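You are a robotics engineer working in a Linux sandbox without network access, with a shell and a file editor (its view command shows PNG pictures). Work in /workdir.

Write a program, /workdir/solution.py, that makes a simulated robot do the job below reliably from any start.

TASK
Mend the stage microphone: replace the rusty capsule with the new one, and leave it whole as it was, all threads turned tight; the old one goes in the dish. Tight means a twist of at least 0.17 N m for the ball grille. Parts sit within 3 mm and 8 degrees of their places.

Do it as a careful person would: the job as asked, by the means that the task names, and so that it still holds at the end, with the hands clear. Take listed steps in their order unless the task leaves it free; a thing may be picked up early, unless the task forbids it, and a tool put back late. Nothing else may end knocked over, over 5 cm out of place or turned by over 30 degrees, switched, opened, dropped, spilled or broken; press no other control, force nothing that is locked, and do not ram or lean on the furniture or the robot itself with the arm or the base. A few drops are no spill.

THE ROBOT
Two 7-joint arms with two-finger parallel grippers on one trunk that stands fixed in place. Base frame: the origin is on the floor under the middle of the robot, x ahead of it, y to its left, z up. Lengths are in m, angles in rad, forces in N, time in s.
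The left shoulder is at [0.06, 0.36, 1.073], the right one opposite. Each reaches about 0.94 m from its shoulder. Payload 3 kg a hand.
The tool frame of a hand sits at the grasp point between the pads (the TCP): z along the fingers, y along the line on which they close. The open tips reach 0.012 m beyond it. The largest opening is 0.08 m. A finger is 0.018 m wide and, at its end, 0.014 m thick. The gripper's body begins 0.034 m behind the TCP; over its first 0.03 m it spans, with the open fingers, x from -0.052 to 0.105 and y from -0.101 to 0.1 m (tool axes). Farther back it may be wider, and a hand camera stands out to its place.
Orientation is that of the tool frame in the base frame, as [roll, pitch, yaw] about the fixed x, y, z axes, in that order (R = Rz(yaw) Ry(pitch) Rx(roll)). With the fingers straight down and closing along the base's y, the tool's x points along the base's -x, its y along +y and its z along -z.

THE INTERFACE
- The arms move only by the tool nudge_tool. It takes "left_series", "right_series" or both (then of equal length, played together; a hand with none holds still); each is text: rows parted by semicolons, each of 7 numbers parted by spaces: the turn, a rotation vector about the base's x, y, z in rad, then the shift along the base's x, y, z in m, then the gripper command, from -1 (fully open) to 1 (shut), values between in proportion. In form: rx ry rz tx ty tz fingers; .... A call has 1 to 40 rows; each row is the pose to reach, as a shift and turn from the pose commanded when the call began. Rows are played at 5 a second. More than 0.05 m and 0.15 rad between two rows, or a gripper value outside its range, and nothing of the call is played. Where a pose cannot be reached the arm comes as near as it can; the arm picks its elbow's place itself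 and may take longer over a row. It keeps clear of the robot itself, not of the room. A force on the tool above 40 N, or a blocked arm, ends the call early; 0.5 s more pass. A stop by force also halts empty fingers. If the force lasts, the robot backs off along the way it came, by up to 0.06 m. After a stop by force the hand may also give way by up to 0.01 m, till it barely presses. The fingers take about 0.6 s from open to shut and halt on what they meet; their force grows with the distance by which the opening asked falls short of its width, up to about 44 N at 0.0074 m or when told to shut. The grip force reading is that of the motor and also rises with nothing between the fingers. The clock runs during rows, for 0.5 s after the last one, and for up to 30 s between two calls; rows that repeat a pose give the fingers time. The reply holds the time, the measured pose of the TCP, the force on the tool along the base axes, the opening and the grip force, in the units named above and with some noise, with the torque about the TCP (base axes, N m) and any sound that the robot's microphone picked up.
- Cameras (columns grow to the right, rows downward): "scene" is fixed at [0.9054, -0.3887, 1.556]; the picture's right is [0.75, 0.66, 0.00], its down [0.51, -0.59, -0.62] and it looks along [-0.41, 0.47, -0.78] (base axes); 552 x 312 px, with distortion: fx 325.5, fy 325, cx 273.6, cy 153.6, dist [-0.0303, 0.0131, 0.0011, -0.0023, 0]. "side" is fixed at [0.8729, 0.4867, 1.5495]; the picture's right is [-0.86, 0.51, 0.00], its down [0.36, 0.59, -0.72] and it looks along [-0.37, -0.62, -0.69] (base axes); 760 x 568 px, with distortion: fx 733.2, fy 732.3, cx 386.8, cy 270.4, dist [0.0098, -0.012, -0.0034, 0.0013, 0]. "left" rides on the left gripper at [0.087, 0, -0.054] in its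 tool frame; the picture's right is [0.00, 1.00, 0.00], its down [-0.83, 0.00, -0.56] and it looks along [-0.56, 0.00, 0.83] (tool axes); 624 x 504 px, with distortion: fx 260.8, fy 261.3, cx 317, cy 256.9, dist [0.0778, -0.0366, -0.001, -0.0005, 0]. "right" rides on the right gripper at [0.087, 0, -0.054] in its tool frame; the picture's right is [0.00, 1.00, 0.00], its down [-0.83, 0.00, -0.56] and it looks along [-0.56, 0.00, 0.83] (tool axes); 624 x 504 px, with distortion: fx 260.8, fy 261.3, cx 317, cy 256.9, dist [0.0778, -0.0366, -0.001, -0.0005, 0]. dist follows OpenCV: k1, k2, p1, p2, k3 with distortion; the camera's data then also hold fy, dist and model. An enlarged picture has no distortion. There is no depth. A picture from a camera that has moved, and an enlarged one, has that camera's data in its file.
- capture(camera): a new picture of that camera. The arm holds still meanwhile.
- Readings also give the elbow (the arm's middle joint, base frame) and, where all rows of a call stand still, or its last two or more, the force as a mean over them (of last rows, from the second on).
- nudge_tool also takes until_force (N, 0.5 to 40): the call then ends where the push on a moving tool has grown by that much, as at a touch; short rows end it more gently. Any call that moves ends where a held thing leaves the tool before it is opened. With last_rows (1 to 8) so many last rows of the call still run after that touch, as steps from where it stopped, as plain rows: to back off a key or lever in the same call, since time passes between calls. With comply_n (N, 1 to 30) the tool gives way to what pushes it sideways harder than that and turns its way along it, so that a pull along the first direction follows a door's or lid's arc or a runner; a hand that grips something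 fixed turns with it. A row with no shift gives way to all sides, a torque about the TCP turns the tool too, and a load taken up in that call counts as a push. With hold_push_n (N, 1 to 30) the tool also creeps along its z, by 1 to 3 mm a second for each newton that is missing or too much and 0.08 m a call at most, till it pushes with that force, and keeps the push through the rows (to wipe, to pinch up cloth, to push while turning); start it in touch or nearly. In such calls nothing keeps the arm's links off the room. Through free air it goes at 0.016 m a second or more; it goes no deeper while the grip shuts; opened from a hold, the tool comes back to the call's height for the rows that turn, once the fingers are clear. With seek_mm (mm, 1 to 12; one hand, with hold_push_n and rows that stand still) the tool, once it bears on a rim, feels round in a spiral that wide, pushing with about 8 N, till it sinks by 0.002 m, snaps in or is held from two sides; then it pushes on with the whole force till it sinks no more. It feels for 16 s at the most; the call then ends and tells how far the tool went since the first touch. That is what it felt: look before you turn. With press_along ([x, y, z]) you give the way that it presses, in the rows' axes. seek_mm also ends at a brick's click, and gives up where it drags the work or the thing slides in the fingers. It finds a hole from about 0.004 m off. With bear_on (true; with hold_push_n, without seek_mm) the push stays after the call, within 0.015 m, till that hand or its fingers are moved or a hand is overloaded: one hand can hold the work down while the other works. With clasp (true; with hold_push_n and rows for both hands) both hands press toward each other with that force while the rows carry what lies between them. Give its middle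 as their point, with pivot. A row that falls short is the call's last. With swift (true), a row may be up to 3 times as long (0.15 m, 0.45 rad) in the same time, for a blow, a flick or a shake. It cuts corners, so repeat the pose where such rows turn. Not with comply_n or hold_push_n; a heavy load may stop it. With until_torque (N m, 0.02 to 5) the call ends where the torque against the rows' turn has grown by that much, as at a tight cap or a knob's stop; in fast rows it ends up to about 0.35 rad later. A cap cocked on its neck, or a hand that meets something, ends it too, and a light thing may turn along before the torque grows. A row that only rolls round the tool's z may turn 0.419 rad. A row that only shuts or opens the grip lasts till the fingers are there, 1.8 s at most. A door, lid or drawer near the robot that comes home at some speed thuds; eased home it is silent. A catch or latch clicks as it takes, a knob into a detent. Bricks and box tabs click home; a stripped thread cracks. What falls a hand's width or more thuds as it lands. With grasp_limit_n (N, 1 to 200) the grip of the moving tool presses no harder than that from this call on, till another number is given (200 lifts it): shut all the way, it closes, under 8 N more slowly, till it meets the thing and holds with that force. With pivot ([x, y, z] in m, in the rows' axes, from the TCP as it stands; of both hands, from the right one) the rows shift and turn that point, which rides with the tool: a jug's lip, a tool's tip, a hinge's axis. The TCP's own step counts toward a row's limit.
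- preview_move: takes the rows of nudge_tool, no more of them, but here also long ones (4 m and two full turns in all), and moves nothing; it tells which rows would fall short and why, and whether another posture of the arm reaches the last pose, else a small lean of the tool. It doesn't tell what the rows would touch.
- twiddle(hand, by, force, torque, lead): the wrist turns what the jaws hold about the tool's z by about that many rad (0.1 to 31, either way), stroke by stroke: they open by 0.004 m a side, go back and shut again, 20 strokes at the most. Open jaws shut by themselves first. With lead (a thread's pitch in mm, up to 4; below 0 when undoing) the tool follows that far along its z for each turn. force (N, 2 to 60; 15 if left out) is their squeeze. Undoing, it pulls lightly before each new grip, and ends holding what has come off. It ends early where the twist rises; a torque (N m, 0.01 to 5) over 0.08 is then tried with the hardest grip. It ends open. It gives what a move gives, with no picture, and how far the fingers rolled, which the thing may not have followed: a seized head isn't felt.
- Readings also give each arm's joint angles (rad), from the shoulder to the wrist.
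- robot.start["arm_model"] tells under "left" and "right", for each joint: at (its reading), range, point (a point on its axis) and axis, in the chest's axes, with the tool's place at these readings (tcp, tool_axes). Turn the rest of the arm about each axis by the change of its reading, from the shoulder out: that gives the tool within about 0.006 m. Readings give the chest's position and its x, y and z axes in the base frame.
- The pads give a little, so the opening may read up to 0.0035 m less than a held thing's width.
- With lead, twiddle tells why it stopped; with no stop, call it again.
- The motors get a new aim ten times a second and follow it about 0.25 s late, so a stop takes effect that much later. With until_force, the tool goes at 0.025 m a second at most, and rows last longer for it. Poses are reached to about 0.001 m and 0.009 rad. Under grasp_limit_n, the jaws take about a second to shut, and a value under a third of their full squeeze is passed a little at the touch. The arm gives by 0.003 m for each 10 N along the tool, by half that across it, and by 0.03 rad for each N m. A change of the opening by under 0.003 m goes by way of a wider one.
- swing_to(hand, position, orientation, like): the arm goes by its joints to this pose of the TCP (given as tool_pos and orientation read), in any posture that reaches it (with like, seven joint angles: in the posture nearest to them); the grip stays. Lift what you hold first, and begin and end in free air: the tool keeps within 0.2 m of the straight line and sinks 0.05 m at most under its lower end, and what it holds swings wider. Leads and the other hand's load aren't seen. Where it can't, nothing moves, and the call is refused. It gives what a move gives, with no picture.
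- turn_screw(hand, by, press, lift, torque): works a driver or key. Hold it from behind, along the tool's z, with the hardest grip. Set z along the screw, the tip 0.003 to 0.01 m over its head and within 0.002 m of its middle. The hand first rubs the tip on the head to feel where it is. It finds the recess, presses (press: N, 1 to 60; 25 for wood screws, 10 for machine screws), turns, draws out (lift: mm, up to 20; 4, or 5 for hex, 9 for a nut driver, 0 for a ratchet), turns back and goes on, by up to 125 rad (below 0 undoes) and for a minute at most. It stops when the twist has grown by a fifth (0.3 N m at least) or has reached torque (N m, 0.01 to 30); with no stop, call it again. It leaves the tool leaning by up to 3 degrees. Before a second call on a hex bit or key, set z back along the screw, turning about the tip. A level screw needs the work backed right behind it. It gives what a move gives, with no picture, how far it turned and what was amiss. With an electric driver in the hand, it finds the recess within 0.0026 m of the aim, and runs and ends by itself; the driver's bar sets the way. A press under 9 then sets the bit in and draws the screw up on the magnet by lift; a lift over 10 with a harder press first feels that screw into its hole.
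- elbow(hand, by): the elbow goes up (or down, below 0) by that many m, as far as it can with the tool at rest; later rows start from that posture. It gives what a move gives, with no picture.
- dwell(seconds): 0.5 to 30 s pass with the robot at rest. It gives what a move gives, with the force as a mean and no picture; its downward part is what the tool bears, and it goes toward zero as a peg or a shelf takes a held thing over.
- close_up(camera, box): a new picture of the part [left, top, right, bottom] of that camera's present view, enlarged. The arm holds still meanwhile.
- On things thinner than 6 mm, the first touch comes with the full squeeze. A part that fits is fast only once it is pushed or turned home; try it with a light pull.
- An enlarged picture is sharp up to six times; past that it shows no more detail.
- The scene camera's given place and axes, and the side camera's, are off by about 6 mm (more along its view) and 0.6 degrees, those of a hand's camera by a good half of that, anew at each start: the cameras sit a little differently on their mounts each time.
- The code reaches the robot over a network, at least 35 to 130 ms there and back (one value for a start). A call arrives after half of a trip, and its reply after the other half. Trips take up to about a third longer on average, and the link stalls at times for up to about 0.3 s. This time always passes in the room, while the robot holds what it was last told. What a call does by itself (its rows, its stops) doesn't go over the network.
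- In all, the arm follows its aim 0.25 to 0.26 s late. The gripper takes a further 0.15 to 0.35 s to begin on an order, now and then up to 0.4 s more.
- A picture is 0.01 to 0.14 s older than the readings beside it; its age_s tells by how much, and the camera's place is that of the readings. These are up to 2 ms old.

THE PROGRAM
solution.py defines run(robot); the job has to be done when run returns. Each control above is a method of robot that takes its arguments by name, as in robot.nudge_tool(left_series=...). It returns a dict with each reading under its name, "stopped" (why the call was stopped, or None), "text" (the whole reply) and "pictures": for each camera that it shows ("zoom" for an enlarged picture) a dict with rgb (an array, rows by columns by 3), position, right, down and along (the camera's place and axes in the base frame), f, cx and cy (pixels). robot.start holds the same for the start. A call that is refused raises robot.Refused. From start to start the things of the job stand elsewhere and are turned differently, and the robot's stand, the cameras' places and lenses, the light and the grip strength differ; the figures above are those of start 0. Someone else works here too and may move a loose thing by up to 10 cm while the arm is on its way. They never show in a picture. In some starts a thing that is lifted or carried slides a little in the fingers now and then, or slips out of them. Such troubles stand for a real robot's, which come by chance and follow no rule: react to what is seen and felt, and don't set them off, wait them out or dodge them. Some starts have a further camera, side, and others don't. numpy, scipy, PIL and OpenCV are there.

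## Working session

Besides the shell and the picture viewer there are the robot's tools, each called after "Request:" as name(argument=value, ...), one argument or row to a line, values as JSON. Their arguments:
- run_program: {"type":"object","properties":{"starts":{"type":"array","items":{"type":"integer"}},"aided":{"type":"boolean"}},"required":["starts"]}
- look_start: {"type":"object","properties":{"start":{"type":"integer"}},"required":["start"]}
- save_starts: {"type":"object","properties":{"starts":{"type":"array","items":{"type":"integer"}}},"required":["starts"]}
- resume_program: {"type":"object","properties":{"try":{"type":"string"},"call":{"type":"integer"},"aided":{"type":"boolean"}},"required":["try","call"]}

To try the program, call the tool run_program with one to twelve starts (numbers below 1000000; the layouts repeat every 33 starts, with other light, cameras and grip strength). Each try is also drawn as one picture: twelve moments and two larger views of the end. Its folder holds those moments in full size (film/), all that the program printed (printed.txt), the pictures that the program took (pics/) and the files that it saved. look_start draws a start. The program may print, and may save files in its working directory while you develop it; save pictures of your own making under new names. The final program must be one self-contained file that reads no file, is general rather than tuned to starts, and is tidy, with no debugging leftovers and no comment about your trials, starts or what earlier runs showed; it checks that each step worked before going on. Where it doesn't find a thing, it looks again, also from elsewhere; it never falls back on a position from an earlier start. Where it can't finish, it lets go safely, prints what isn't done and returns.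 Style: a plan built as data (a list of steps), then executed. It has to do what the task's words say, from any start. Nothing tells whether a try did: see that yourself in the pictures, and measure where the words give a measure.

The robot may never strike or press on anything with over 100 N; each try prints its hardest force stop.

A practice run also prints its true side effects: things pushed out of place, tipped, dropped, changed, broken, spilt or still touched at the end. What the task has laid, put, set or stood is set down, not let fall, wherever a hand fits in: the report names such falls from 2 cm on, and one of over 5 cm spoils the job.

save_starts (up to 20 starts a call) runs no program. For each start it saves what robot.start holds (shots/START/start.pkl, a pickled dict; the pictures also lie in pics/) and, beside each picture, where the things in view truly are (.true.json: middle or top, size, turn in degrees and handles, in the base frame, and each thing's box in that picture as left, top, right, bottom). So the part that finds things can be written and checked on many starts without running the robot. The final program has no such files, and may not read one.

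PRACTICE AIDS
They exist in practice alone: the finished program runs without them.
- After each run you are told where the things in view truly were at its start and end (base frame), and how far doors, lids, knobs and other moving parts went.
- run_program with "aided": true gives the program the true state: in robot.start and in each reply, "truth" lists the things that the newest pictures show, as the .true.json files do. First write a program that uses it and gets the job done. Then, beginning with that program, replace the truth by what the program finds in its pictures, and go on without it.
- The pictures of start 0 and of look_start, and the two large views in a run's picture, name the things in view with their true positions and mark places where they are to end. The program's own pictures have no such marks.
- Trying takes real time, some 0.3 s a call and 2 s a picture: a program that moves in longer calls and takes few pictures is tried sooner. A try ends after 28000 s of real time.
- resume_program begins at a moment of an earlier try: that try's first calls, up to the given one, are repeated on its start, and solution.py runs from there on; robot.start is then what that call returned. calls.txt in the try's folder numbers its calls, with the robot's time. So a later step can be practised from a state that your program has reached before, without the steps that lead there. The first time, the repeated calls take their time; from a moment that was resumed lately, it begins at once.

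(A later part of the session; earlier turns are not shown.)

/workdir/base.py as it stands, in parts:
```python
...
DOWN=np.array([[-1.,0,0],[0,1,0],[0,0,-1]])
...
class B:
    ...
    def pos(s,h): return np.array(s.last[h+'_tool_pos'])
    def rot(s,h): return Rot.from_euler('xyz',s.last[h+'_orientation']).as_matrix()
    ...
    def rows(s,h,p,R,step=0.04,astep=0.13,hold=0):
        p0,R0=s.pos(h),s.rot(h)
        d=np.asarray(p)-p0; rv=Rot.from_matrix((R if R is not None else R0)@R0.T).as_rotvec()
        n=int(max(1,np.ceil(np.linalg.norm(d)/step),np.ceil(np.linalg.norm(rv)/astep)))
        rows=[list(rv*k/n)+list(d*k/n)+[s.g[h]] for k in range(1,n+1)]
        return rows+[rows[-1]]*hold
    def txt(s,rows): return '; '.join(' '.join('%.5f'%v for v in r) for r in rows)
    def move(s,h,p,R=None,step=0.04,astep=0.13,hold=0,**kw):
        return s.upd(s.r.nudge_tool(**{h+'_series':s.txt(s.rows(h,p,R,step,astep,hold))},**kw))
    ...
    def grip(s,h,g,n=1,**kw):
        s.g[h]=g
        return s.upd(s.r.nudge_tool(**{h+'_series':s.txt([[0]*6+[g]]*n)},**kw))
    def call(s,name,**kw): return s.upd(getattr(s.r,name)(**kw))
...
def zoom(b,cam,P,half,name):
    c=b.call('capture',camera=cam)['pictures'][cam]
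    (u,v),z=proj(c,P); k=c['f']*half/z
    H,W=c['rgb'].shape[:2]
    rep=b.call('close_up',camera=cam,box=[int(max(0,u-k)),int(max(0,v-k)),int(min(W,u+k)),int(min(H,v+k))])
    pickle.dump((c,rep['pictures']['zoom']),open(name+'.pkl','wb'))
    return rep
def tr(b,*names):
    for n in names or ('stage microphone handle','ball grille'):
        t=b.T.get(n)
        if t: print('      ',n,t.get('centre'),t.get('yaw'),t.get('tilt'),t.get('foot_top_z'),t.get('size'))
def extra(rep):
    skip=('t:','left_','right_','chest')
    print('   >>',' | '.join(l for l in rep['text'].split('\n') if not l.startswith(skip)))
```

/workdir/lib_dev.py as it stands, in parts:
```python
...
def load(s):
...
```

View /workdir/v/a.png

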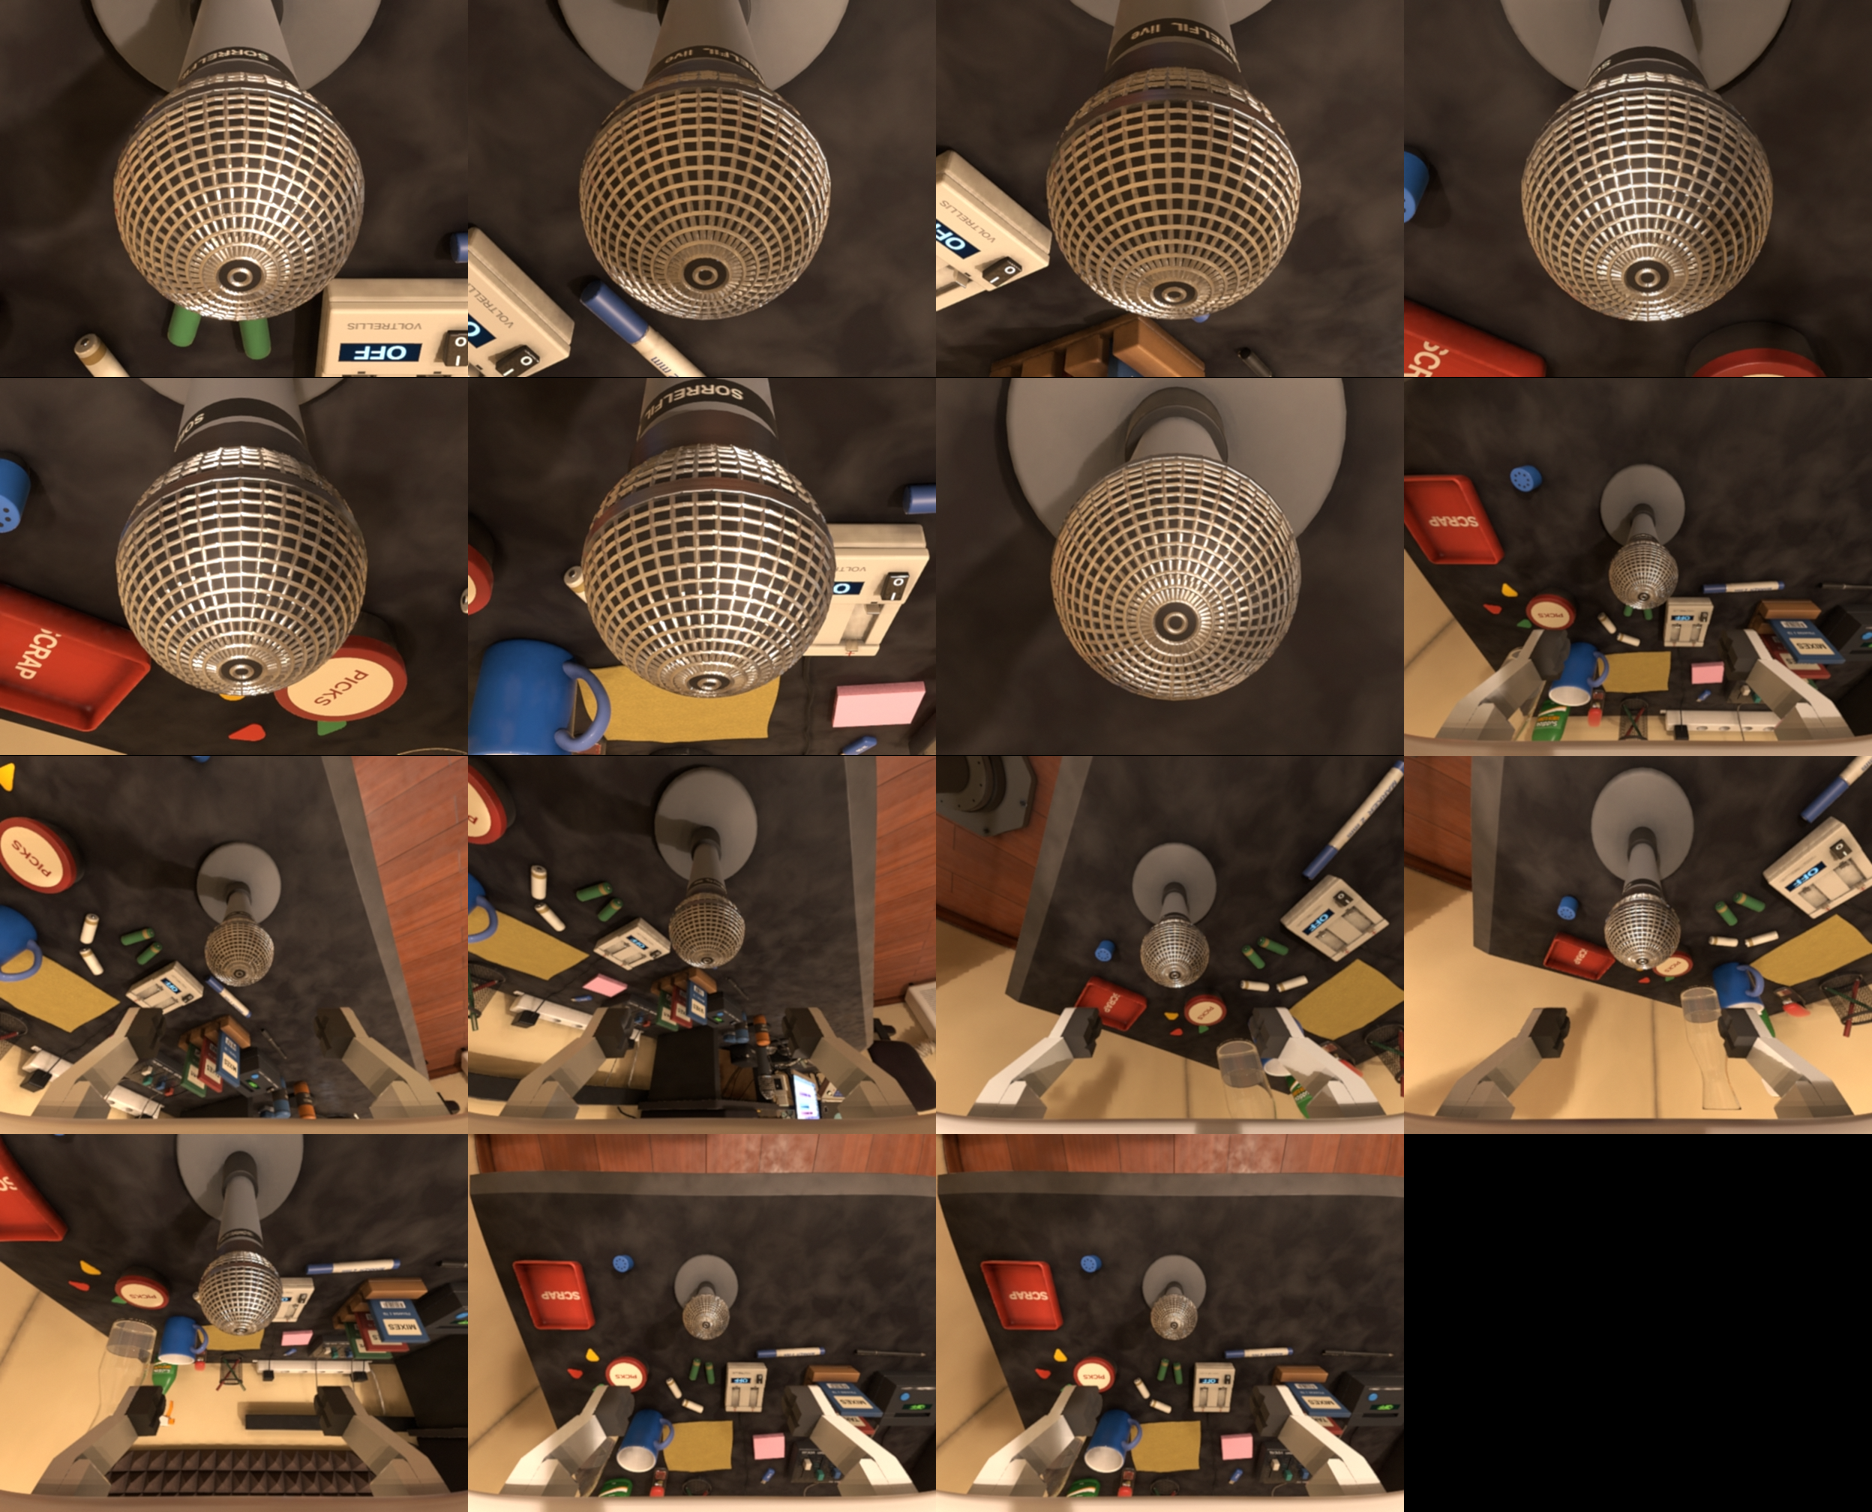

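```bash
cd /workdir && cat > vis0.py <<'E'
import numpy as np, cv2, pickle
from scipy.spatial.transform import Rotation as Rot
from scipy.optimize import least_squares
from scipy import ndimage as ndi
UP=np.array([0,0,1.])
def unit(v):
    v=np.asarray(v,float); return v/np.linalg.norm(v,axis=-1,keepdims=True)
class View:
    def __init__(s,pic,mount=np.zeros(6)):
        s.pic=pic; s.rgb=pic['rgb']
        A=Rot.from_matrix(np.column_stack([pic['right'],pic['down'],pic['along']])).as_matrix()
        s.eye=np.array(pic['position'])+A@mount[:3]; s.axes=A@Rot.from_rotvec(mount[3:]).as_matrix()
        s.K=np.array([[pic['f'],0,pic['cx']],[0,pic.get('fy',pic['f']),pic['cy']],[0,0,1.]])
        s.dist=np.array(pic.get('dist',np.zeros(5)),float)
    def project(s,P):
        c=(np.asarray(P,float)-s.eye)@s.axes
        z=np.maximum(c[...,2],1e-3); x=np.clip(c[...,0]/z,-9,9); y=np.clip(c[...,1]/z,-9,9)
        r2=np.minimum(x*x+y*y,2.6); k1,k2,p1,p2,k3=s.dist
        g=1+r2*(k1+r2*(k2+r2*k3))
        u=x*g+2*p1*x*y+p2*(r2+2*x*x); v=y*g+p1*(r2+2*y*y)+2*p2*x*y
        return np.stack([s.K[0,0]*u+s.K[0,2],s.K[1,1]*v+s.K[1,2]],-1)
    def rays(s,uv):
        n=cv2.undistortPoints(np.asarray(uv,float).reshape(-1,1,2),s.K,s.dist).reshape(-1,2)
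        return unit(np.column_stack([n,np.ones(len(n))]))@s.axes.T
E
cat > t_cal.py <<'E'
from vis0 import *
import time
Z=[pickle.load(open(f'runs/007_start3/z{i}.pkl','rb')) for i in range(7)]
def feats(v,c,res=0.001,half=0.3):
    g=np.arange(-half,half,res); X,Y=np.meshgrid(c[0]+g,c[1]+g,indexing='ij')
    uv=v.project(np.stack([X,Y,np.full_like(X,0.76)],-1)).astype(np.float32)
    im=cv2.remap(cv2.cvtColor(v.rgb,cv2.COLOR_RGB2GRAY),uv[...,0],uv[...,1],cv2.INTER_CUBIC)
    k,d=cv2.SIFT_create(contrastThreshold=0.01).detectAndCompute(im,None)
    p=np.array([q.pt for q in k]); P=np.column_stack([c[0]-half+p[:,1]*res,c[1]-half+p[:,0]*res,np.full(len(p),0.76)])
    return P,d
def calib(idx):
    V=[View(Z[i][0]) for i in idx]; F=[feats(v,(0.8,0.22)) for v in V]
    E1=[];rows=[]
    for a in range(len(V)):
        for b in range(a):
            ms=[m for m,n in cv2.BFMatcher().knnMatch(F[a][1],F[b][1],k=2) if m.distance<0.7*n.distance and np.linalg.norm(F[a][0][m.queryIdx]-F[b][0][m.trainIdx])<0.03]
            for m in ms: rows.append((a,b,unit(F[a][0][m.queryIdx]-V[a].eye)@V[a].axes,unit(F[b][0][m.trainIdx]-V[b].eye)@V[b].axes))
    ia=np.array([r[0] for r in rows]);ib=np.array([r[1] for r in rows]);da=np.array([r[2] for r in rows]);db=np.array([r[3] for r in rows])
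    def res(m):
        W=[View(v.pic,m) for v in V]; E=np.array([w.eye for w in W]);A=np.array([w.axes for w in W])
        ra=np.einsum('nij,nj->ni',A[ia],da);rb=np.einsum('nij,nj->ni',A[ib],db);t=E[ia]-E[ib]
        e=np.einsum('ni,ni->n',np.cross(ra,rb),t)/np.sqrt((np.cross(ra,t)**2).sum(1)+(np.cross(rb,t)**2).sum(1))
        return np.r_[e/0.0008,m[:3]/0.003,m[3:]/0.005]
    r=least_squares(res,np.zeros(6),loss='cauchy',x_scale=0.001)
    print(idx,len(rows),np.round(r.x*1e3,2),'med',np.median(abs(r.fun)),'sd',np.round(np.sqrt(np.diag(np.linalg.inv(r.jac.T@r.jac)))*1e3,2))
    return r.x
def bull(m):
    V=[View(z[1],m) for z in Z]; P=np.array([0.773,0.223,0.934]); O=[]
    for v in V:
        g=np.arange(-0.012,0.012,0.0001); X,Y=np.meshgrid(g,g,indexing='ij')
        uv=v.project(P+np.stack([X,Y,0*X],-1)).astype(np.float32)
        im=cv2.remap(cv2.cvtColor(v.rgb,cv2.COLOR_RGB2GRAY),uv[...,0],uv[...,1],cv2.INTER_CUBIC).astype(np.float32)
        t=np.arange(-45,46)*0.1; r=np.hypot(*np.meshgrid(t,t)); T=((r>1.25)&(r<2.1)|(r>3.4)).astype(np.float32)
        s=cv2.matchTemplate(np.log(im+10),cv2.GaussianBlur(T,(0,0),2),cv2.TM_CCOEFF_NORMED,mask=(r<4.4).astype(np.float32))
        i,j=np.unravel_index(s.argmax(),s.shape); O.append((v.eye,unit(P+[g[i+45],g[j+45],0]-v.eye),s.max()))
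    A=sum(np.eye(3)-np.outer(d,d) for e,d,s in O);b=sum((np.eye(3)-np.outer(d,d))@e for e,d,s in O);Q=np.linalg.solve(A,b)
    print('  top',np.round(Q,5),[round(np.linalg.norm(np.cross(Q-e,d))*1e3,2) for e,d,s in O],[round(float(s),2) for e,d,s in O])
bull(np.zeros(6))
for idx in ([0,1,2,3,4,5,6],[0,1,3,5],[2,4,6],[1,3,5,6],[1,3,5]):
    t=time.time(); m=calib(idx); print(time.time()-t); bull(m)
E
python3 t_cal.py | sed 's/np.float64//g'
```

```text
  top [0.77353 0.22379 0.93379] [(0.28), (0.89), (0.71), (0.82), (0.5), (0.25), (0.42)] [0.63, 0.65, 0.58, 0.61, 0.61, 0.52, 0.62]
[0, 1, 2, 3, 4, 5, 6] 1031 [-1.39 -0.4  -2.24 -1.17  2.91 -0.88] med 0.8501347768001564 sd [0.22 0.21 0.28 0.41 0.58 0.3 ]
0.7434108257293701
  top [0.77353 0.22284 0.93369] [(0.13), (0.1), (0.03), (0.22), (0.15), (0.09), (0.28)] [0.55, 0.57, 0.51, 0.54, 0.54, 0.46, 0.57]
[0, 1, 3, 5] 236 [ -2.44 -25.93 -59.45  -0.18   3.37  -3.02] med 0.6739195403989647 sd [ 0.89 16.04 35.72  0.59  0.92  0.65]
0.3506929874420166
  top [0.77329 0.21951 0.93295] [(3.42), (4.71), (6.24), (3.89), (8.33), (4.45), (3.74)] [0.38, 0.33, 0.27, 0.32, 0.28, 0.12, 0.32]
[2, 4, 6] 110 [-1.42 -0.72 -2.56 -1.56  3.97 -0.95] med 0.8128961763415175 sd [0.87 0.83 1.27 1.96 2.41 1.1 ]
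0.23059892654418945
  top [0.77355 0.22296 0.93336] [(0.14), (0.18), (0.06), (0.32), (0.12), (0.07), (0.25)] [0.55, 0.56, 0.51, 0.53, 0.54, 0.47, 0.56]
[1, 3, 5, 6] 268 [-2.    0.04 -1.7   0.07  4.43 -1.92] med 0.7573351334490697 sd [0.42 0.36 0.45 0.7  1.06 0.54]
0.33209776878356934
  top [0.77361 0.22251 0.93397] [(0.14), (0.19), (0.25), (0.24), (0.47), (0.02), (0.42)] [0.57, 0.58, 0.52, 0.55, 0.55, 0.47, 0.58]
[1, 3, 5] 85 [-1.41  0.97 -0.36  0.39  2.6  -1.3 ] med 0.5767488771780711 sd [0.49 1.37 2.85 0.78 1.27 0.77]
0.24323463439941406
  top [0.7737  0.22279 0.93496] [(0.19), (0.05), (0.13), (0.22), (0.36), (0.11), (0.75)] [0.6, 0.61, 0.53, 0.58, 0.56, 0.45, 0.6]
```

```bash
cd /workdir && tail -1 runs/006_start0/calls.txt && cat >> base.py <<'E'
def settle(b,h,p,R,tol=0.0004):
    for i in range(6):
        b.move(h,p,R,hold=1)
        if np.linalg.norm((b.pos(h)-p)[:2])<tol and abs(b.pos(h)[2]-p[2])<0.001: break
def brief(b,h,tag,p0=np.zeros(3)):
    r=b.last
    print(tag,'t',r['t'],'d',np.round((b.pos(h)-p0)*1e3,1),'yaw',r[h+'_orientation'][2],'F',r[h+'_force'],'M',r[h+'_wrist_torque'],'w',r[h+'_width'],(r['stopped'] or '')[:90],[l for l in r['text'].split('\n') if 'sound' in l or 'heard' in l])
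E
cat > e6.py <<'E'
def run(robot):
    b=B(robot); h='left'; b.g[h]=1
    def probe(p0,up,offs,name):
        for dx,dy in offs:
            p=p0+[dx*1e-3,dy*1e-3,up]
            settle(b,h,p,DOWN); brief(b,h,'hover',p0)
            b.move(h,b.pos(h)-[0,0,up+0.003],None,step=0.001 if up<0.02 else 0.0015,until_force=6); brief(b,h,'   in',p0); tr(b,name,'stage microphone handle')
            if (dx,dy)!=offs[-1]: b.move(h,b.pos(h)*[1,1,0]+[0,0,p[2]],None,step=0.004)
    probe(np.array([0.6493,0.0897,0.9032]),0.012,[(0,3),(0,2),(0,-2),(2,0),(-2,0),(0,1),(0,0)],'rusty capsule')
    b.grip(h,-1); b.move(h,b.pos(h)+[0,0,0.05]); tr(b,'rusty capsule')
    q=np.array([0.66,0.2497,0.95]); b.move(h,q,DOWN); b.call('capture',camera=h)
    b.move(h,[q[0],q[1],0.80],DOWN,hold=1); settle(b,h,np.array([q[0],q[1],0.769]),DOWN)
    b.grip(h,1,grasp_limit_n=15); b.move(h,q,DOWN)
    m=np.array(b.T['stage microphone handle']['centre']); m[2]=0.908
    b.move(h,m+[0,0,0.045],DOWN); b.call('capture',camera=h)
    probe(m,0.027,[(0,3),(0,2),(0,-2),(2,0),(-2,0),(0,1),(0,0)],'foam liner')
    b.grip(h,-1); b.move(h,b.pos(h)+[0,0,0.05]); tr(b,'foam liner')
    q=np.array([0.5992,0.2484,0.97]); b.move(h,q,DOWN); b.call('capture',camera=h)
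    b.move(h,[q[0],q[1],0.82],DOWN,hold=1); settle(b,h,np.array([q[0],q[1],0.7785]),DOWN)
    b.grip(h,1,grasp_limit_n=25); b.move(h,q,DOWN)
    m=np.array(b.T['stage microphone handle']['centre']); m[2]=0.9085
    b.move(h,m+[0,0,0.06],DOWN); zoom(b,h,b.pos(h),0.04,'z1')
    probe(m,0.042,[(0,3),(0,2),(0,-2),(2,0),(-2,0),(0,1),(0,0)],'ball grille')
E
cat base.py e6.py > solution.py
```

```text
90 239.4 s close_up
```

Request:
resume_program(
  try="006_start0",
  call=90,
  aided=true,
)

```text
start 0: the program ran to its end; ended at 434 s after 147 calls; force stops 0; side effects: sm grille is still touched; picture: runs/008_start0/film.png
truly, at the start (base frame, m): stage microphone handle middle [0.649, 0.092, 0.82], turned -50.0 degrees; new capsule middle [0.778, 0.054, 0.766], turned -133.0 degrees; ball grille middle [0.649, 0.092, 0.907], turned -50.0 degrees; scrap top [0.702, -0.112, 0.754], turned -97.0 degrees; marker middle [0.808, 0.298, 0.757], turned -86.0 degrees; drive middle [0.868, 0.39, 0.808], turned -90.0 degrees; charger switch middle [0.857, 0.236, 0.78], turned to -12.0 degrees (shut -12.0, open 12.0); drive middle [0.91, 0.39, 0.808], turned -90.0 degrees
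truly, at the end (base frame, m): stage microphone handle middle [0.648, 0.089, 0.82], turned -45.0 degrees; new capsule middle [0.778, 0.054, 0.766], turned -133.0 degrees; foam liner middle [0.648, 0.089, 0.904], turned -41.0 degrees; ball grille middle [0.648, 0.089, 0.91], turned -60.0 degrees; scrap top [0.702, -0.112, 0.754], turned -97.0 degrees; battery middle [0.85, 0.1, 0.757], turned -104.0 degrees; dish middle [0.702, -0.112, 0.761], turned -97.0 degrees; battery middle [0.86, 0.133, 0.757], turned -82.0 degrees; tin lid middle [0.85, -0.04, 0.778], turned -90.0 degrees; pick tin middle [0.85, -0.04, 0.765], turned -90.0 degrees; charger switch middle [0.857, 0.236, 0.78], turned to -12.0 degrees (shut -12.0, open 12.0); battery middle [0.901, 0.051, 0.757], turned -66.0 degrees; marker middle [0.808, 0.298, 0.757], turned -86.0 degrees; battery charger middle [0.893, 0.21, 0.765], turned -90.0 degrees; guitar pick middle [0.819, -0.119, 0.751], turned -90.0 degrees; battery middle [0.954, 0.092, 0.757], turned -28.0 degrees
truly, parts that move: charger switch turns from -12 (shut) to 12 (open) degrees: -12 at the start, -12 to -12 on the way, -12 at the end; copy button slides from 0 (shut) to 2 (open) mm: -0 at the start, -0 to -0 on the way, -0 at the end; first spring contact slides from 0 (shut) to 4 (open) mm: -0 at the start, -0 to -0 on the way, -0 at the end; second spring contact slides from 0 (shut) to 4 (open) mm: -0 at the start, -0 to -0 on the way, -0 at the end
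 grille [0.648, 0.089, 0.91] -59.0 0 [0.883, 0.937] [0.051, 0.051, 0.054]
       stage microphone handle [0.648, 0.089, 0.82] -45.0 0 [0.75, 0.889] [0.116, 0.116, 0.139]
hover t 392.2 d [ 0.1 -2.  42. ] yaw -3.136 F [-0.4, -0.5, -0.2] M [-0.01, -0.01, -0.02] w 0.05  []
   in t 394.1 d [ 0.3 -2.5 38.3] yaw -3.138 F [0.6, -0.4, 0.4] M [0.01, -0.04, 0.0] w 0.05 stopped in row 7 (left hand): the force on the tool changed by as much as was asked; the c []
       ball grille [0.648, 0.087, 0.945] -59.0 0 [0.918, 0.971] [0.051, 0.051, 0.054]
       stage microphone handle [0.648, 0.089, 0.82] -45.0 0 [0.75, 0.889] [0.116, 0.116, 0.139]
hover t 400.6 d [ 1.7  0.5 41.5] yaw -3.142 F [0.1, -0.7, 0.2] M [0.0, 0.0, -0.03] w 0.05  []
   in t 402.4 d [ 2.2  0.4 37. ] yaw -3.142 F [-1.1, -0.4, 0.3] M [-0.01, -0.03, -0.01] w 0.05 stopped in row 7 (left hand): the force on the tool changed by as much as was asked; the c []
       ball grille [0.65, 0.089, 0.943] -59.0 2 [0.916, 0.971] [0.051, 0.051, 0.054]
       stage microphone handle [0.648, 0.089, 0.82] -45.0 0 [0.75, 0.889] [0.116, 0.116, 0.139]
hover t 404.3 d [-2.2  0.2 42.7] yaw -3.142 F [0.1, -0.7, -0.8] M [-0.04, 0.03, -0.04] w 0.05  []
   in t 406.2 d [-2.4 -0.4 38.7] yaw -3.142 F [1.3, -0.2, 0.7] M [0.02, -0.03, 0.02] w 0.05 stopped in row 7 (left hand): the force on the tool changed by as much as was asked; the c []
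       ball grille [0.645, 0.089, 0.945] -59.0 1 [0.917, 0.973] [0.051, 0.051, 0.054]
       stage microphone handle [0.648, 0.089, 0.82] -45.0 0 [0.75, 0.889] [0.116, 0.116, 0.139]
hover t 412.7 d [-0.3  0.4 42.6] yaw -3.142 F [0.4, -0.2, -0.3] M [0.04, 0.0, 0.01] w 0.05  []
   in t 419.3 d [-0.1  0.7  3.7] yaw -3.142 F [0.8, -0.3, -0.2] M [0.01, -0.05, 0.01] w 0.0499 stopped in row 30 (left hand): the force on the tool changed by as much as was asked; the  []
       ball grille [0.647, 0.089, 0.91] -60.0 0 [0.883, 0.937] [0.051, 0.051, 0.054]
       stage microphone handle [0.647, 0.089, 0.82] -45.0 0 [0.75, 0.889] [0.116, 0.116, 0.139]
hover t 427.6 d [-0.3  0.3 42.8] yaw 3.141 F [-0.2, -0.8, -0.3] M [-0.02, 0.0, -0.01] w 0.0499  []
   in t 434.1 d [-0.1  0.7  4.3] yaw 3.141 F [-0.2, 0.1, -0.6] M [-0.02, 0.02, 0.01] w 0.0499 stopped in row 30 (left hand): the force on the tool changed by as much as was asked; the  []
       ball grille [0.648, 0.089, 0.91] -60.0 0 [0.883, 0.937] [0.051, 0.051, 0.054]
       stage microphone handle [0.648, 0.089, 0.82] -45.0 0 [0.75, 0.889] [0.116, 0.116, 0.139]
```

```bash
cd /workdir; cat runs/008*/printed.txt | sed 's/stage microphone handle/H/; s/\[0.116, 0.116, 0.139\]//; s/(left hand): the force on the tool changed by as much as was asked//; s/ \[0.0[235][0-9]*, 0.0[235][0-9]*, 0.0[235][0-9]*\]$//; s/^hover.* d \(\[[^]]*\]\).*/hover \1/; s/  */ /g' | paste - - - - 
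```

```text
hover [ 0. 2.9 12.7]	 in t 245.9 d [0.2 3.2 9. ] yaw -3.142 F [-0.8, -0.8, 0.3] M [0.01, 0.03, 0.0] w 0.0233 stopped in row 10 ; the []	 H [0.648, 0.089, 0.82] -45.0 0 [0.75, 0.889] 	hover [ 0.3 2. 12. ]
 in t 249.8 d [0.2 1.1 7.7] yaw 3.142 F [-0.4, -0.5, -0.1] M [-0.01, 0.0, 0.0] w 0.0233 stopped in row 9 ; the c []	 H [0.648, 0.089, 0.82] -45.0 0 [0.75, 0.889] 	hover [ 0.1 -2.3 12.1]	 in t 255.1 d [-0.1 -1.2 7.4] yaw 3.14 F [0.3, -0.3, 0.4] M [0.0, 0.05, 0.0] w 0.0233 stopped in row 9 ; the c []
 H [0.648, 0.089, 0.82] -45.0 0 [0.75, 0.889] 	hover [ 1.4 0. 11.8]	 in t 264.1 d [1. 0. 7.5] yaw 3.14 F [-0.4, 0.0, 0.5] M [0.01, 0.01, -0.01] w 0.0233 stopped in row 9 ; the c []	 H [0.648, 0.089, 0.82] -45.0 0 [0.75, 0.889] 
hover [-1.6 0.8 12.3]	 in t 273.2 d [-1.6 0.8 8.1] yaw 3.141 F [1.4, -2.0, 0.8] M [-0.04, -0.01, 0.02] w 0.0233 stopped in row 10 ; the []	 H [0.648, 0.089, 0.82] -45.0 0 [0.75, 0.889] 	hover [-0.3 1. 11.3]
 in t 278.9 d [-0.3 0. 0.1] yaw 3.141 F [-0.1, -0.9, 0.1] M [-0.01, -0.01, -0.02] w 0.0233 stopped in row 16 ; the []	 H [0.648, 0.089, 0.82] -45.0 0 [0.75, 0.889] 	hover [-0.1 -0.5 12.4]	 in t 289.8 d [-0.1 0.2 0. ] yaw -3.141 F [-0.6, 0.8, 0.6] M [0.04, -0.06, 0.03] w 0.0233 stopped in row 16 ; the []
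 H [0.648, 0.089, 0.82] -45.0 0 [0.75, 0.889] 	hover [ 0.2 4.1 26.8]	 in t 311.6 d [ 0.3 2.7 23.9] yaw 3.141 F [1.0, -0.2, 0.6] M [-0.03, 0.03, 0.01] w 0.0293 stopped in row 6 ; the c []	 foam liner [0.648, 0.092, 0.927] -45.0 0 [0.913, 0.942]
 H [0.648, 0.089, 0.82] -45.0 0 [0.75, 0.889] 	hover [ 0.3 2.2 27.4]	 in t 319.2 d [0.2 1.2 0.1] yaw -3.14 F [-0.5, -0.1, 0.3] M [-0.02, 0.0, 0.04] w 0.0293 stopped in row 21 ; the []	 foam liner [0.648, 0.09, 0.904] -45.0 0 [0.889, 0.918]
 H [0.648, 0.089, 0.82] -45.0 0 [0.75, 0.889] 	hover [-1.1 -2.4 27.1]	 in t 328.6 d [-0.7 -2.2 24.3] yaw 3.141 F [-0.3, -0.4, 2.0] M [0.03, 0.0, -0.01] w 0.0293 stopped in row 6 ; the c []	 foam liner [0.647, 0.087, 0.928] -45.0 0 [0.913, 0.942]
 H [0.648, 0.089, 0.82] -45.0 0 [0.75, 0.889] 	hover [ 2. -0.1 27.3]	 in t 336.4 d [ 1.6 0.1 23.7] yaw 3.142 F [0.2, -0.1, -0.1] M [0.0, 0.03, 0.02] w 0.0293 stopped in row 4 ; the c []	 foam liner [0.65, 0.089, 0.927] -45.0 1 [0.912, 0.942]
 H [0.648, 0.089, 0.82] -45.0 0 [0.75, 0.889] 	hover [-2. -0.3 26.7]	 in t 340.8 d [-1.8 0.4 24.1] yaw -3.14 F [0.2, 0.1, 0.1] M [-0.02, -0.02, -0.01] w 0.0293 stopped in row 6 ; the c []	 foam liner [0.646, 0.09, 0.927] -45.0 0 [0.913, 0.942]
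 H [0.648, 0.089, 0.82] -45.0 0 [0.75, 0.889] 	hover [ 0. 1.1 27.1]	 in t 349.0 d [ 0.7 0.8 22.8] yaw 3.136 F [-0.4, -0.5, -1.0] M [0.04, 0.02, -0.03] w 0.0293 stopped in row 6 ; the c []	 foam liner [0.649, 0.09, 0.926] -45.0 1 [0.912, 0.941]
 H [0.648, 0.089, 0.82] -45.0 0 [0.75, 0.889] 	hover [ 0.1 0.2 26.5]	 in t 356.0 d [ 0.4 -0.4 0.4] yaw -3.138 F [0.3, 0.3, 0.1] M [-0.03, 0.0, 0.02] w 0.0293 stopped in row 21 ; the []	 foam liner [0.648, 0.089, 0.904] -45.0 1 [0.889, 0.919]
 H [0.648, 0.089, 0.82] -45.0 0 [0.75, 0.889] 	 foam liner [0.648, 0.089, 0.904] -45.0 0 [0.889, 0.918]	hover [ 0.1 2.9 41.5]	 in t 378.4 d [ 1. 3.2 37.9] yaw 3.137 F [0.0, -1.2, 0.1] M [0.0, 0.0, -0.03] w 0.05 stopped in row 6 ; the c []
 ball grille [0.648, 0.092, 0.945] -60.0 0 [0.918, 0.972]	 H [0.648, 0.089, 0.82] -45.0 0 [0.75, 0.889] 	hover [ 0. 2. 42.3]	 in t 386.8 d [0.1 0.3 3.4] yaw -3.138 F [-0.2, -0.2, 0.1] M [0.01, -0.02, 0.01] w 0.05 stopped in row 30 ; the []
 ball grille [0.648, 0.089, 0.91] -59.0 0 [0.883, 0.937]	 H [0.648, 0.089, 0.82] -45.0 0 [0.75, 0.889] 	hover [ 0.1 -2. 42. ]	 in t 394.1 d [ 0.3 -2.5 38.3] yaw -3.138 F [0.6, -0.4, 0.4] M [0.01, -0.04, 0.0] w 0.05 stopped in row 7 ; the c []
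 ball grille [0.648, 0.087, 0.945] -59.0 0 [0.918, 0.971]	 H [0.648, 0.089, 0.82] -45.0 0 [0.75, 0.889] 	hover [ 1.7 0.5 41.5]	 in t 402.4 d [ 2.2 0.4 37. ] yaw -3.142 F [-1.1, -0.4, 0.3] M [-0.01, -0.03, -0.01] w 0.05 stopped in row 7 ; the c []
 ball grille [0.65, 0.089, 0.943] -59.0 2 [0.916, 0.971]	 H [0.648, 0.089, 0.82] -45.0 0 [0.75, 0.889] 	hover [-2.2 0.2 42.7]	 in t 406.2 d [-2.4 -0.4 38.7] yaw -3.142 F [1.3, -0.2, 0.7] M [0.02, -0.03, 0.02] w 0.05 stopped in row 7 ; the c []
 ball grille [0.645, 0.089, 0.945] -59.0 1 [0.917, 0.973]	 H [0.648, 0.089, 0.82] -45.0 0 [0.75, 0.889] 	hover [-0.3 0.4 42.6]	 in t 419.3 d [-0.1 0.7 3.7] yaw -3.142 F [0.8, -0.3, -0.2] M [0.01, -0.05, 0.01] w 0.0499 stopped in row 30 ; the []
 ball grille [0.647, 0.089, 0.91] -60.0 0 [0.883, 0.937]	 H [0.647, 0.089, 0.82] -45.0 0 [0.75, 0.889] 	hover [-0.3 0.3 42.8]	 in t 434.1 d [-0.1 0.7 4.3] yaw 3.141 F [-0.2, 0.1, -0.6] M [-0.02, 0.02, 0.01] w 0.0499 stopped in row 30 ; the []
 ball grille [0.648, 0.089, 0.91] -60.0 0 [0.883, 0.937]	 H [0.648, 0.089, 0.82] -45.0 0 [0.75, 0.889] 		
```

```bash
cd /workdir && tail -1 runs/008_start0/calls.txt && cat > e7.py <<'E'
import time
def run(robot):
    b=B(robot); h='left'; b.g[h]=1
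    m=np.array([0.648,0.089,0.9085]); t0=time.time()
    def roll(a,step=0.4,hold=0,**kw):
        n=int(np.ceil(abs(a)/step)); z=b.rot(h)[:,2]
        rows=[list(z*a*k/n)+[0,0,0,b.g[h]] for k in range(1,n+1)]
        rep=b.call('nudge_tool',left_series=b.txt(rows+[rows[-1]]*hold),**kw)
        extra(rep); brief(b,h,'roll %.1f'%(time.time()-t0),m); tr(b)
    roll(3.5,hold_push_n=4)
    for i in range(4):
        b.grip(h,-1); 
        roll(-4.5)
        b.grip(h,1,grasp_limit_n=25)
        roll(4.5,step=0.3 if i<2 else 0.15,hold_push_n=8,until_torque=0.12)
        if b.last['stopped']: break
    b.grip(h,1,grasp_limit_n=200)
    for i in range(12):
        roll(0.04,step=0.02,hold=6,hold_push_n=18,bear_on=True)
E
cat base.py e7.py > solution.py
```

```text
237 434.1 s nudge_tool
```

Request:
resume_program(
  try="008_start0",
  call=237,
  aided=true,
)

```text
start 0: the program ran to its end; ended at 512 s after 30 calls; force stops 0; side effects: sm grille is still touched; picture: runs/009_start0/film.png
truly, at the start (base frame, m): stage microphone handle middle [0.649, 0.092, 0.82], turned -50.0 degrees; new capsule middle [0.778, 0.054, 0.766], turned -133.0 degrees; ball grille middle [0.649, 0.092, 0.907], turned -50.0 degrees; scrap top [0.702, -0.112, 0.754], turned -97.0 degrees; marker middle [0.808, 0.298, 0.757], turned -86.0 degrees; drive middle [0.868, 0.39, 0.808], turned -90.0 degrees; charger switch middle [0.857, 0.236, 0.78], turned to -12.0 degrees (shut -12.0, open 12.0); drive middle [0.91, 0.39, 0.808], turned -90.0 degrees
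truly, at the end (base frame, m): stage microphone handle middle [0.648, 0.088, 0.82], turned -44.0 degrees; new capsule middle [0.778, 0.054, 0.766], turned -133.0 degrees; foam liner middle [0.649, 0.088, 0.904], turned -40.0 degrees; ball grille middle [0.648, 0.088, 0.907], turned -16.0 degrees; rusty capsule middle [0.648, 0.088, 0.897], turned -50.0 degrees; scrap top [0.702, -0.112, 0.754], turned -97.0 degrees; battery middle [0.85, 0.1, 0.757], turned -104.0 degrees; dish middle [0.702, -0.112, 0.761], turned -97.0 degrees; battery middle [0.86, 0.133, 0.757], turned -82.0 degrees; tin lid middle [0.85, -0.04, 0.778], turned -90.0 degrees; pick tin middle [0.85, -0.04, 0.765], turned -90.0 degrees; charger switch middle [0.857, 0.236, 0.78], turned to -12.0 degrees (shut -12.0, open 12.0); battery middle [0.901, 0.051, 0.757], turned -66.0 degrees; marker middle [0.808, 0.298, 0.757], turned -86.0 degrees; first spring contact middle [0.885, 0.23, 0.776], slid to -0.0 (shut 0.0, open 0.004); battery charger middle [0.893, 0.21, 0.765], turned -90.0 degrees
truly, parts that move: charger switch turns from -12 (shut) to 12 (open) degrees: -12 at the start, -12 to -12 on the way, -12 at the end; first spring contact slides from 0 (shut) to 4 (open) mm: -0 at the start, -0 to -0 on the way, -0 at the end
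0.051, 0.051, 0.054]
   >> left joints allow a turn about the tool's z of: [0.873, -5.934]
roll 126.7 t 499.1 d [-0.9 -0.5 -9. ] yaw -0.595 F [-8.5, 2.5, 16.8] M [0.21, -0.1, 0.03] w 0.0486  []
       stage microphone handle [0.648, 0.088, 0.82] -44.0 0 [0.75, 0.889] [0.116, 0.116, 0.139]
       ball grille [0.648, 0.088, 0.907] -2.0 0 [0.88, 0.934] [0.051, 0.051, 0.054]
   >> left joints allow a turn about the tool's z of: [0.873, -5.934]
roll 129.8 t 501.2 d [-0.8 -0.5 -9. ] yaw -0.634 F [-7.9, 3.4, 17.3] M [0.16, -0.04, 0.01] w 0.0486  []
       stage microphone handle [0.648, 0.088, 0.82] -44.0 0 [0.75, 0.889] [0.116, 0.116, 0.139]
       ball grille [0.648, 0.088, 0.907] -4.0 0 [0.88, 0.934] [0.051, 0.051, 0.054]
   >> left joints allow a turn about the tool's z of: [0.698, -5.934]
roll 133.0 t 503.4 d [-0.6 -0.8 -9.1] yaw -0.677 F [-8.8, 4.1, 20.3] M [-0.03, 0.07, 0.08] w 0.0486  []
       stage microphone handle [0.648, 0.088, 0.82] -44.0 0 [0.75, 0.889] [0.116, 0.116, 0.139]
       ball grille [0.648, 0.088, 0.907] -7.0 0 [0.88, 0.934] [0.051, 0.051, 0.054]
   >> left joints allow a turn about the tool's z of: [0.698, -5.934]
roll 137.0 t 505.5 d [-0.7 -0.5 -9.2] yaw -0.715 F [-7.6, 2.7, 18.1] M [0.01, 0.05, 0.04] w 0.0487  []
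       stage microphone handle [0.648, 0.088, 0.82] -44.0 0 [0.75, 0.889] [0.116, 0.116, 0.139]
       ball grille [0.648, 0.088, 0.907] -9.0 0 [0.88, 0.934] [0.051, 0.051, 0.054]
   >> left joints allow a turn about the tool's z of: [0.698, -6.109]
roll 140.5 t 507.7 d [-0.6 -0.5 -9.2] yaw -0.752 F [-9.3, 2.6, 18.2] M [0.11, -0.12, 0.02] w 0.0487  []
       stage microphone handle [0.648, 0.088, 0.82] -44.0 0 [0.75, 0.889] [0.116, 0.116, 0.139]
       ball grille [0.648, 0.088, 0.907] -11.0 0 [0.88, 0.934] [0.051, 0.051, 0.054]
   >> left joints allow a turn about the tool's z of: [0.698, -6.109]
roll 144.4 t 509.8 d [-0.6 -0.5 -9.2] yaw -0.792 F [-7.1, 4.2, 18.0] M [-0.01, 0.11, 0.02] w 0.0487  []
       stage microphone handle [0.648, 0.088, 0.82] -44.0 0 [0.75, 0.889] [0.116, 0.116, 0.139]
       ball grille [0.648, 0.088, 0.907] -13.0 0 [0.88, 0.934] [0.051, 0.051, 0.054]
   >> left joints allow a turn about the tool's z of: [0.524, -6.109]
roll 147.7 t 512.0 d [-0.2 -0.8 -9.1] yaw -0.838 F [-7.7, 2.7, 17.0] M [-0.15, 0.04, 0.03] w 0.0487  []
       stage microphone handle [0.648, 0.088, 0.82] -44.0 0 [0.75, 0.889] [0.116, 0.116, 0.139]
       ball grille [0.648, 0.088, 0.907] -16.0 0 [0.88, 0.934] [0.051, 0.051, 0.054]
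```

```bash
cd /workdir; cat runs/009*/printed.txt | sed 's/stage microphone handle/H/; s/\[0.116, 0.116, 0.139\]//; s/left joints allow a turn about the tool.s z of//; s/ \[0.0[235][0-9]*, 0.0[235][0-9]*, 0.0[235][0-9]*\]$//;  s/  */ /g' | paste - - - - 
```

```text
 >> : [1.047, -5.585]	roll 9.7 t 437.1 d [-0.8 0.6 3.7] yaw -0.361 F [-1.9, 2.3, 3.0] M [-0.19, 0.14, 0.03] w 0.0497 []	 H [0.648, 0.089, 0.82] -45.0 0 [0.75, 0.889] 	 ball grille [0.648, 0.089, 0.909] 100.0 0 [0.883, 0.936]
 >> : [5.585, -1.222]	roll 14.7 t 441.7 d [-0.2 0.2 2.1] yaw -2.136 F [0.2, -0.1, 0.5] M [0.03, 0.03, -0.03] w 0.0798 []	 H [0.648, 0.089, 0.82] -45.0 0 [0.75, 0.889] 	 ball grille [0.648, 0.089, 0.909] 99.0 0 [0.883, 0.936]
 >> : [1.047, -5.585]	roll 24.4 t 447.5 d [-0.4 0.4 -0.6] yaw -0.356 F [-3.8, 2.3, 7.8] M [0.06, -0.03, 0.05] w 0.0509 []	 H [0.648, 0.089, 0.82] -45.0 0 [0.75, 0.889] 	 ball grille [0.648, 0.089, 0.909] -160.0 0 [0.882, 0.935]
 >> : [5.585, -1.222]	roll 29.2 t 452.0 d [ 0.3 -0.4 -5.4] yaw -2.131 F [0.7, 0.2, 0.8] M [0.03, 0.0, 0.04] w 0.0804 []	 H [0.648, 0.089, 0.82] -45.0 0 [0.75, 0.889] 	 ball grille [0.648, 0.089, 0.909] -160.0 0 [0.882, 0.935]
 >> : [1.047, -5.585]	roll 41.6 t 457.9 d [-0.1 0.1 -6.9] yaw -0.358 F [-4.0, 2.9, 9.1] M [-0.17, 0.02, -0.01] w 0.0502 []	 H [0.648, 0.089, 0.82] -45.0 0 [0.75, 0.889] 	 ball grille [0.648, 0.089, 0.908] -57.0 0 [0.881, 0.935]
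 >> : [5.585, -1.222]	roll 49.6 t 462.8 d [ 0.7 1.3 -8. ] yaw -2.127 F [-1.0, 3.1, 5.6] M [-0.08, 0.01, 0.02] w 0.0801 []	 H [0.648, 0.089, 0.82] -45.0 0 [0.75, 0.889] 	 ball grille [0.648, 0.089, 0.908] -17.0 0 [0.881, 0.935]
 >> : [1.047, -5.585]	roll 70.4 t 471.7 d [-1.4 0.5 -8.8] yaw -0.348 F [-4.9, 1.9, 7.7] M [0.03, 0.37, 0.02] w 0.0504 []	 H [0.648, 0.089, 0.82] -45.0 0 [0.75, 0.889] 	 ball grille [0.648, 0.089, 0.907] 86.0 0 [0.881, 0.934]
 >> : [5.585, -1.222]	roll 79.7 t 476.2 d [ 2.2 0.3 -8.1] yaw -2.135 F [1.9, 1.3, 7.1] M [0.0, 0.1, -0.02] w 0.0799 []	 H [0.648, 0.089, 0.82] -45.0 0 [0.75, 0.889] 	 ball grille [0.648, 0.089, 0.908] -89.0 0 [0.881, 0.935]
 >> : [1.047, -5.585]	roll 102.8 t 484.9 d [-1.1 0. -8.7] yaw -0.354 F [-7.2, 2.5, 7.7] M [0.33, -0.04, 0.05] w 0.0489 []	 H [0.648, 0.089, 0.82] -44.0 0 [0.75, 0.889] 	 ball grille [0.648, 0.089, 0.907] 13.0 0 [0.88, 0.934]
 >> : [1.047, -5.76]	roll 110.1 t 488.3 d [-1.2 -0.5 -8.9] yaw -0.396 F [-8.9, 2.4, 19.7] M [0.27, -0.06, 0.01] w 0.0487 []	 H [0.648, 0.088, 0.82] -44.0 0 [0.75, 0.889] 	 ball grille [0.648, 0.088, 0.907] 10.0 0 [0.88, 0.934]
 >> : [1.047, -5.76]	roll 113.6 t 490.5 d [-1.1 -0.5 -8.9] yaw -0.433 F [-8.6, 3.2, 18.7] M [0.17, -0.04, 0.02] w 0.0487 []	 H [0.648, 0.088, 0.82] -44.0 0 [0.75, 0.889] 	 ball grille [0.648, 0.088, 0.907] 8.0 0 [0.88, 0.934]
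 >> : [1.047, -5.76]	roll 117.6 t 492.6 d [-1.1 -0.5 -9. ] yaw -0.477 F [-8.8, 2.2, 16.7] M [0.19, -0.05, 0.07] w 0.0487 []	 H [0.648, 0.088, 0.82] -44.0 0 [0.75, 0.889] 	 ball grille [0.648, 0.088, 0.907] 5.0 0 [0.88, 0.934]
 >> : [0.873, -5.76]	roll 120.7 t 494.8 d [-1. -0.5 -9. ] yaw -0.513 F [-9.0, 2.9, 18.5] M [0.18, -0.03, 0.06] w 0.0486 []	 H [0.648, 0.088, 0.82] -44.0 0 [0.75, 0.889] 	 ball grille [0.648, 0.088, 0.907] 3.0 0 [0.88, 0.934]
 >> : [0.873, -5.934]	roll 124.0 t 496.9 d [-1. -0.5 -9. ] yaw -0.549 F [-7.9, 1.8, 19.1] M [0.18, -0.02, 0.02] w 0.0486 []	 H [0.648, 0.088, 0.82] -44.0 0 [0.75, 0.889] 	 ball grille [0.648, 0.088, 0.907] 1.0 0 [0.88, 0.934]
 >> : [0.873, -5.934]	roll 126.7 t 499.1 d [-0.9 -0.5 -9. ] yaw -0.595 F [-8.5, 2.5, 16.8] M [0.21, -0.1, 0.03] w 0.0486 []	 H [0.648, 0.088, 0.82] -44.0 0 [0.75, 0.889] 	 ball grille [0.648, 0.088, 0.907] -2.0 0 [0.88, 0.934]
 >> : [0.873, -5.934]	roll 129.8 t 501.2 d [-0.8 -0.5 -9. ] yaw -0.634 F [-7.9, 3.4, 17.3] M [0.16, -0.04, 0.01] w 0.0486 []	 H [0.648, 0.088, 0.82] -44.0 0 [0.75, 0.889] 	 ball grille [0.648, 0.088, 0.907] -4.0 0 [0.88, 0.934]
 >> : [0.698, -5.934]	roll 133.0 t 503.4 d [-0.6 -0.8 -9.1] yaw -0.677 F [-8.8, 4.1, 20.3] M [-0.03, 0.07, 0.08] w 0.0486 []	 H [0.648, 0.088, 0.82] -44.0 0 [0.75, 0.889] 	 ball grille [0.648, 0.088, 0.907] -7.0 0 [0.88, 0.934]
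 >> : [0.698, -5.934]	roll 137.0 t 505.5 d [-0.7 -0.5 -9.2] yaw -0.715 F [-7.6, 2.7, 18.1] M [0.01, 0.05, 0.04] w 0.0487 []	 H [0.648, 0.088, 0.82] -44.0 0 [0.75, 0.889] 	 ball grille [0.648, 0.088, 0.907] -9.0 0 [0.88, 0.934]
 >> : [0.698, -6.109]	roll 140.5 t 507.7 d [-0.6 -0.5 -9.2] yaw -0.752 F [-9.3, 2.6, 18.2] M [0.11, -0.12, 0.02] w 0.0487 []	 H [0.648, 0.088, 0.82] -44.0 0 [0.75, 0.889] 	 ball grille [0.648, 0.088, 0.907] -11.0 0 [0.88, 0.934]
 >> : [0.698, -6.109]	roll 144.4 t 509.8 d [-0.6 -0.5 -9.2] yaw -0.792 F [-7.1, 4.2, 18.0] M [-0.01, 0.11, 0.02] w 0.0487 []	 H [0.648, 0.088, 0.82] -44.0 0 [0.75, 0.889] 	 ball grille [0.648, 0.088, 0.907] -13.0 0 [0.88, 0.934]
 >> : [0.524, -6.109]	roll 147.7 t 512.0 d [-0.2 -0.8 -9.1] yaw -0.838 F [-7.7, 2.7, 17.0] M [-0.15, 0.04, 0.03] w 0.0487 []	 H [0.648, 0.088, 0.82] -44.0 0 [0.75, 0.889] 	 ball grille [0.648, 0.088, 0.907] -16.0 0 [0.88, 0.934]
```

```bash
cd /workdir && cat > e8.py <<'E'
import time
def run(robot):
    b=B(robot); h='left'
    m=np.array([0.7735,0.2228,0.9085]); t0=time.time()
    def line(tag):
        r=b.last;H=b.T['stage microphone handle'];G=b.T['ball grille']
        print(tag,r['t'],np.round((b.pos(h)-m)*1e3,1),'yaw %.1f'%np.degrees(r[h+'_orientation'][2]),r[h+'_force'],r[h+'_wrist_torque'],r[h+'_width'],r[h+'_grasp_force'],H['centre'][:2],H['yaw'],G['yaw'],(r['stopped'] or '')[:60],[l for l in r['text'].split('\n') if not l.startswith(('t:','left','right','chest','stopped'))])
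    def roll(a,step=0.4,hold=0,**kw):
        n=int(np.ceil(abs(a)/step)); z=b.rot(h)[:,2]
        rows=[list(z*a*k/n)+[0,0,0,b.g[h]] for k in range(1,n+1)]
        rep=b.call('nudge_tool',left_series=b.txt(rows+[rows[-1]]*hold),**kw); line('roll')
    b.move(h,m+[0,0,0.1],DOWN,hold=2); b.move(h,m,DOWN,step=0.02,hold=1); settle(b,h,m,DOWN)
    b.grip(h,1,grasp_limit_n=200); line('grip')
    b.move(h,b.pos(h)-[0,0,0.0045],None,step=0.001,hold=5); line('press'); print(b.last['text'])
    for i in range(8): roll(-0.05,step=0.025,hold=4)
    for i in range(24): roll(0.05,step=0.025,hold=4)
    b.call('dwell',seconds=2); line('dwell'); print(b.last['text'])
E
cat base.py e8.py > solution.py
```

```text
(no output)
```

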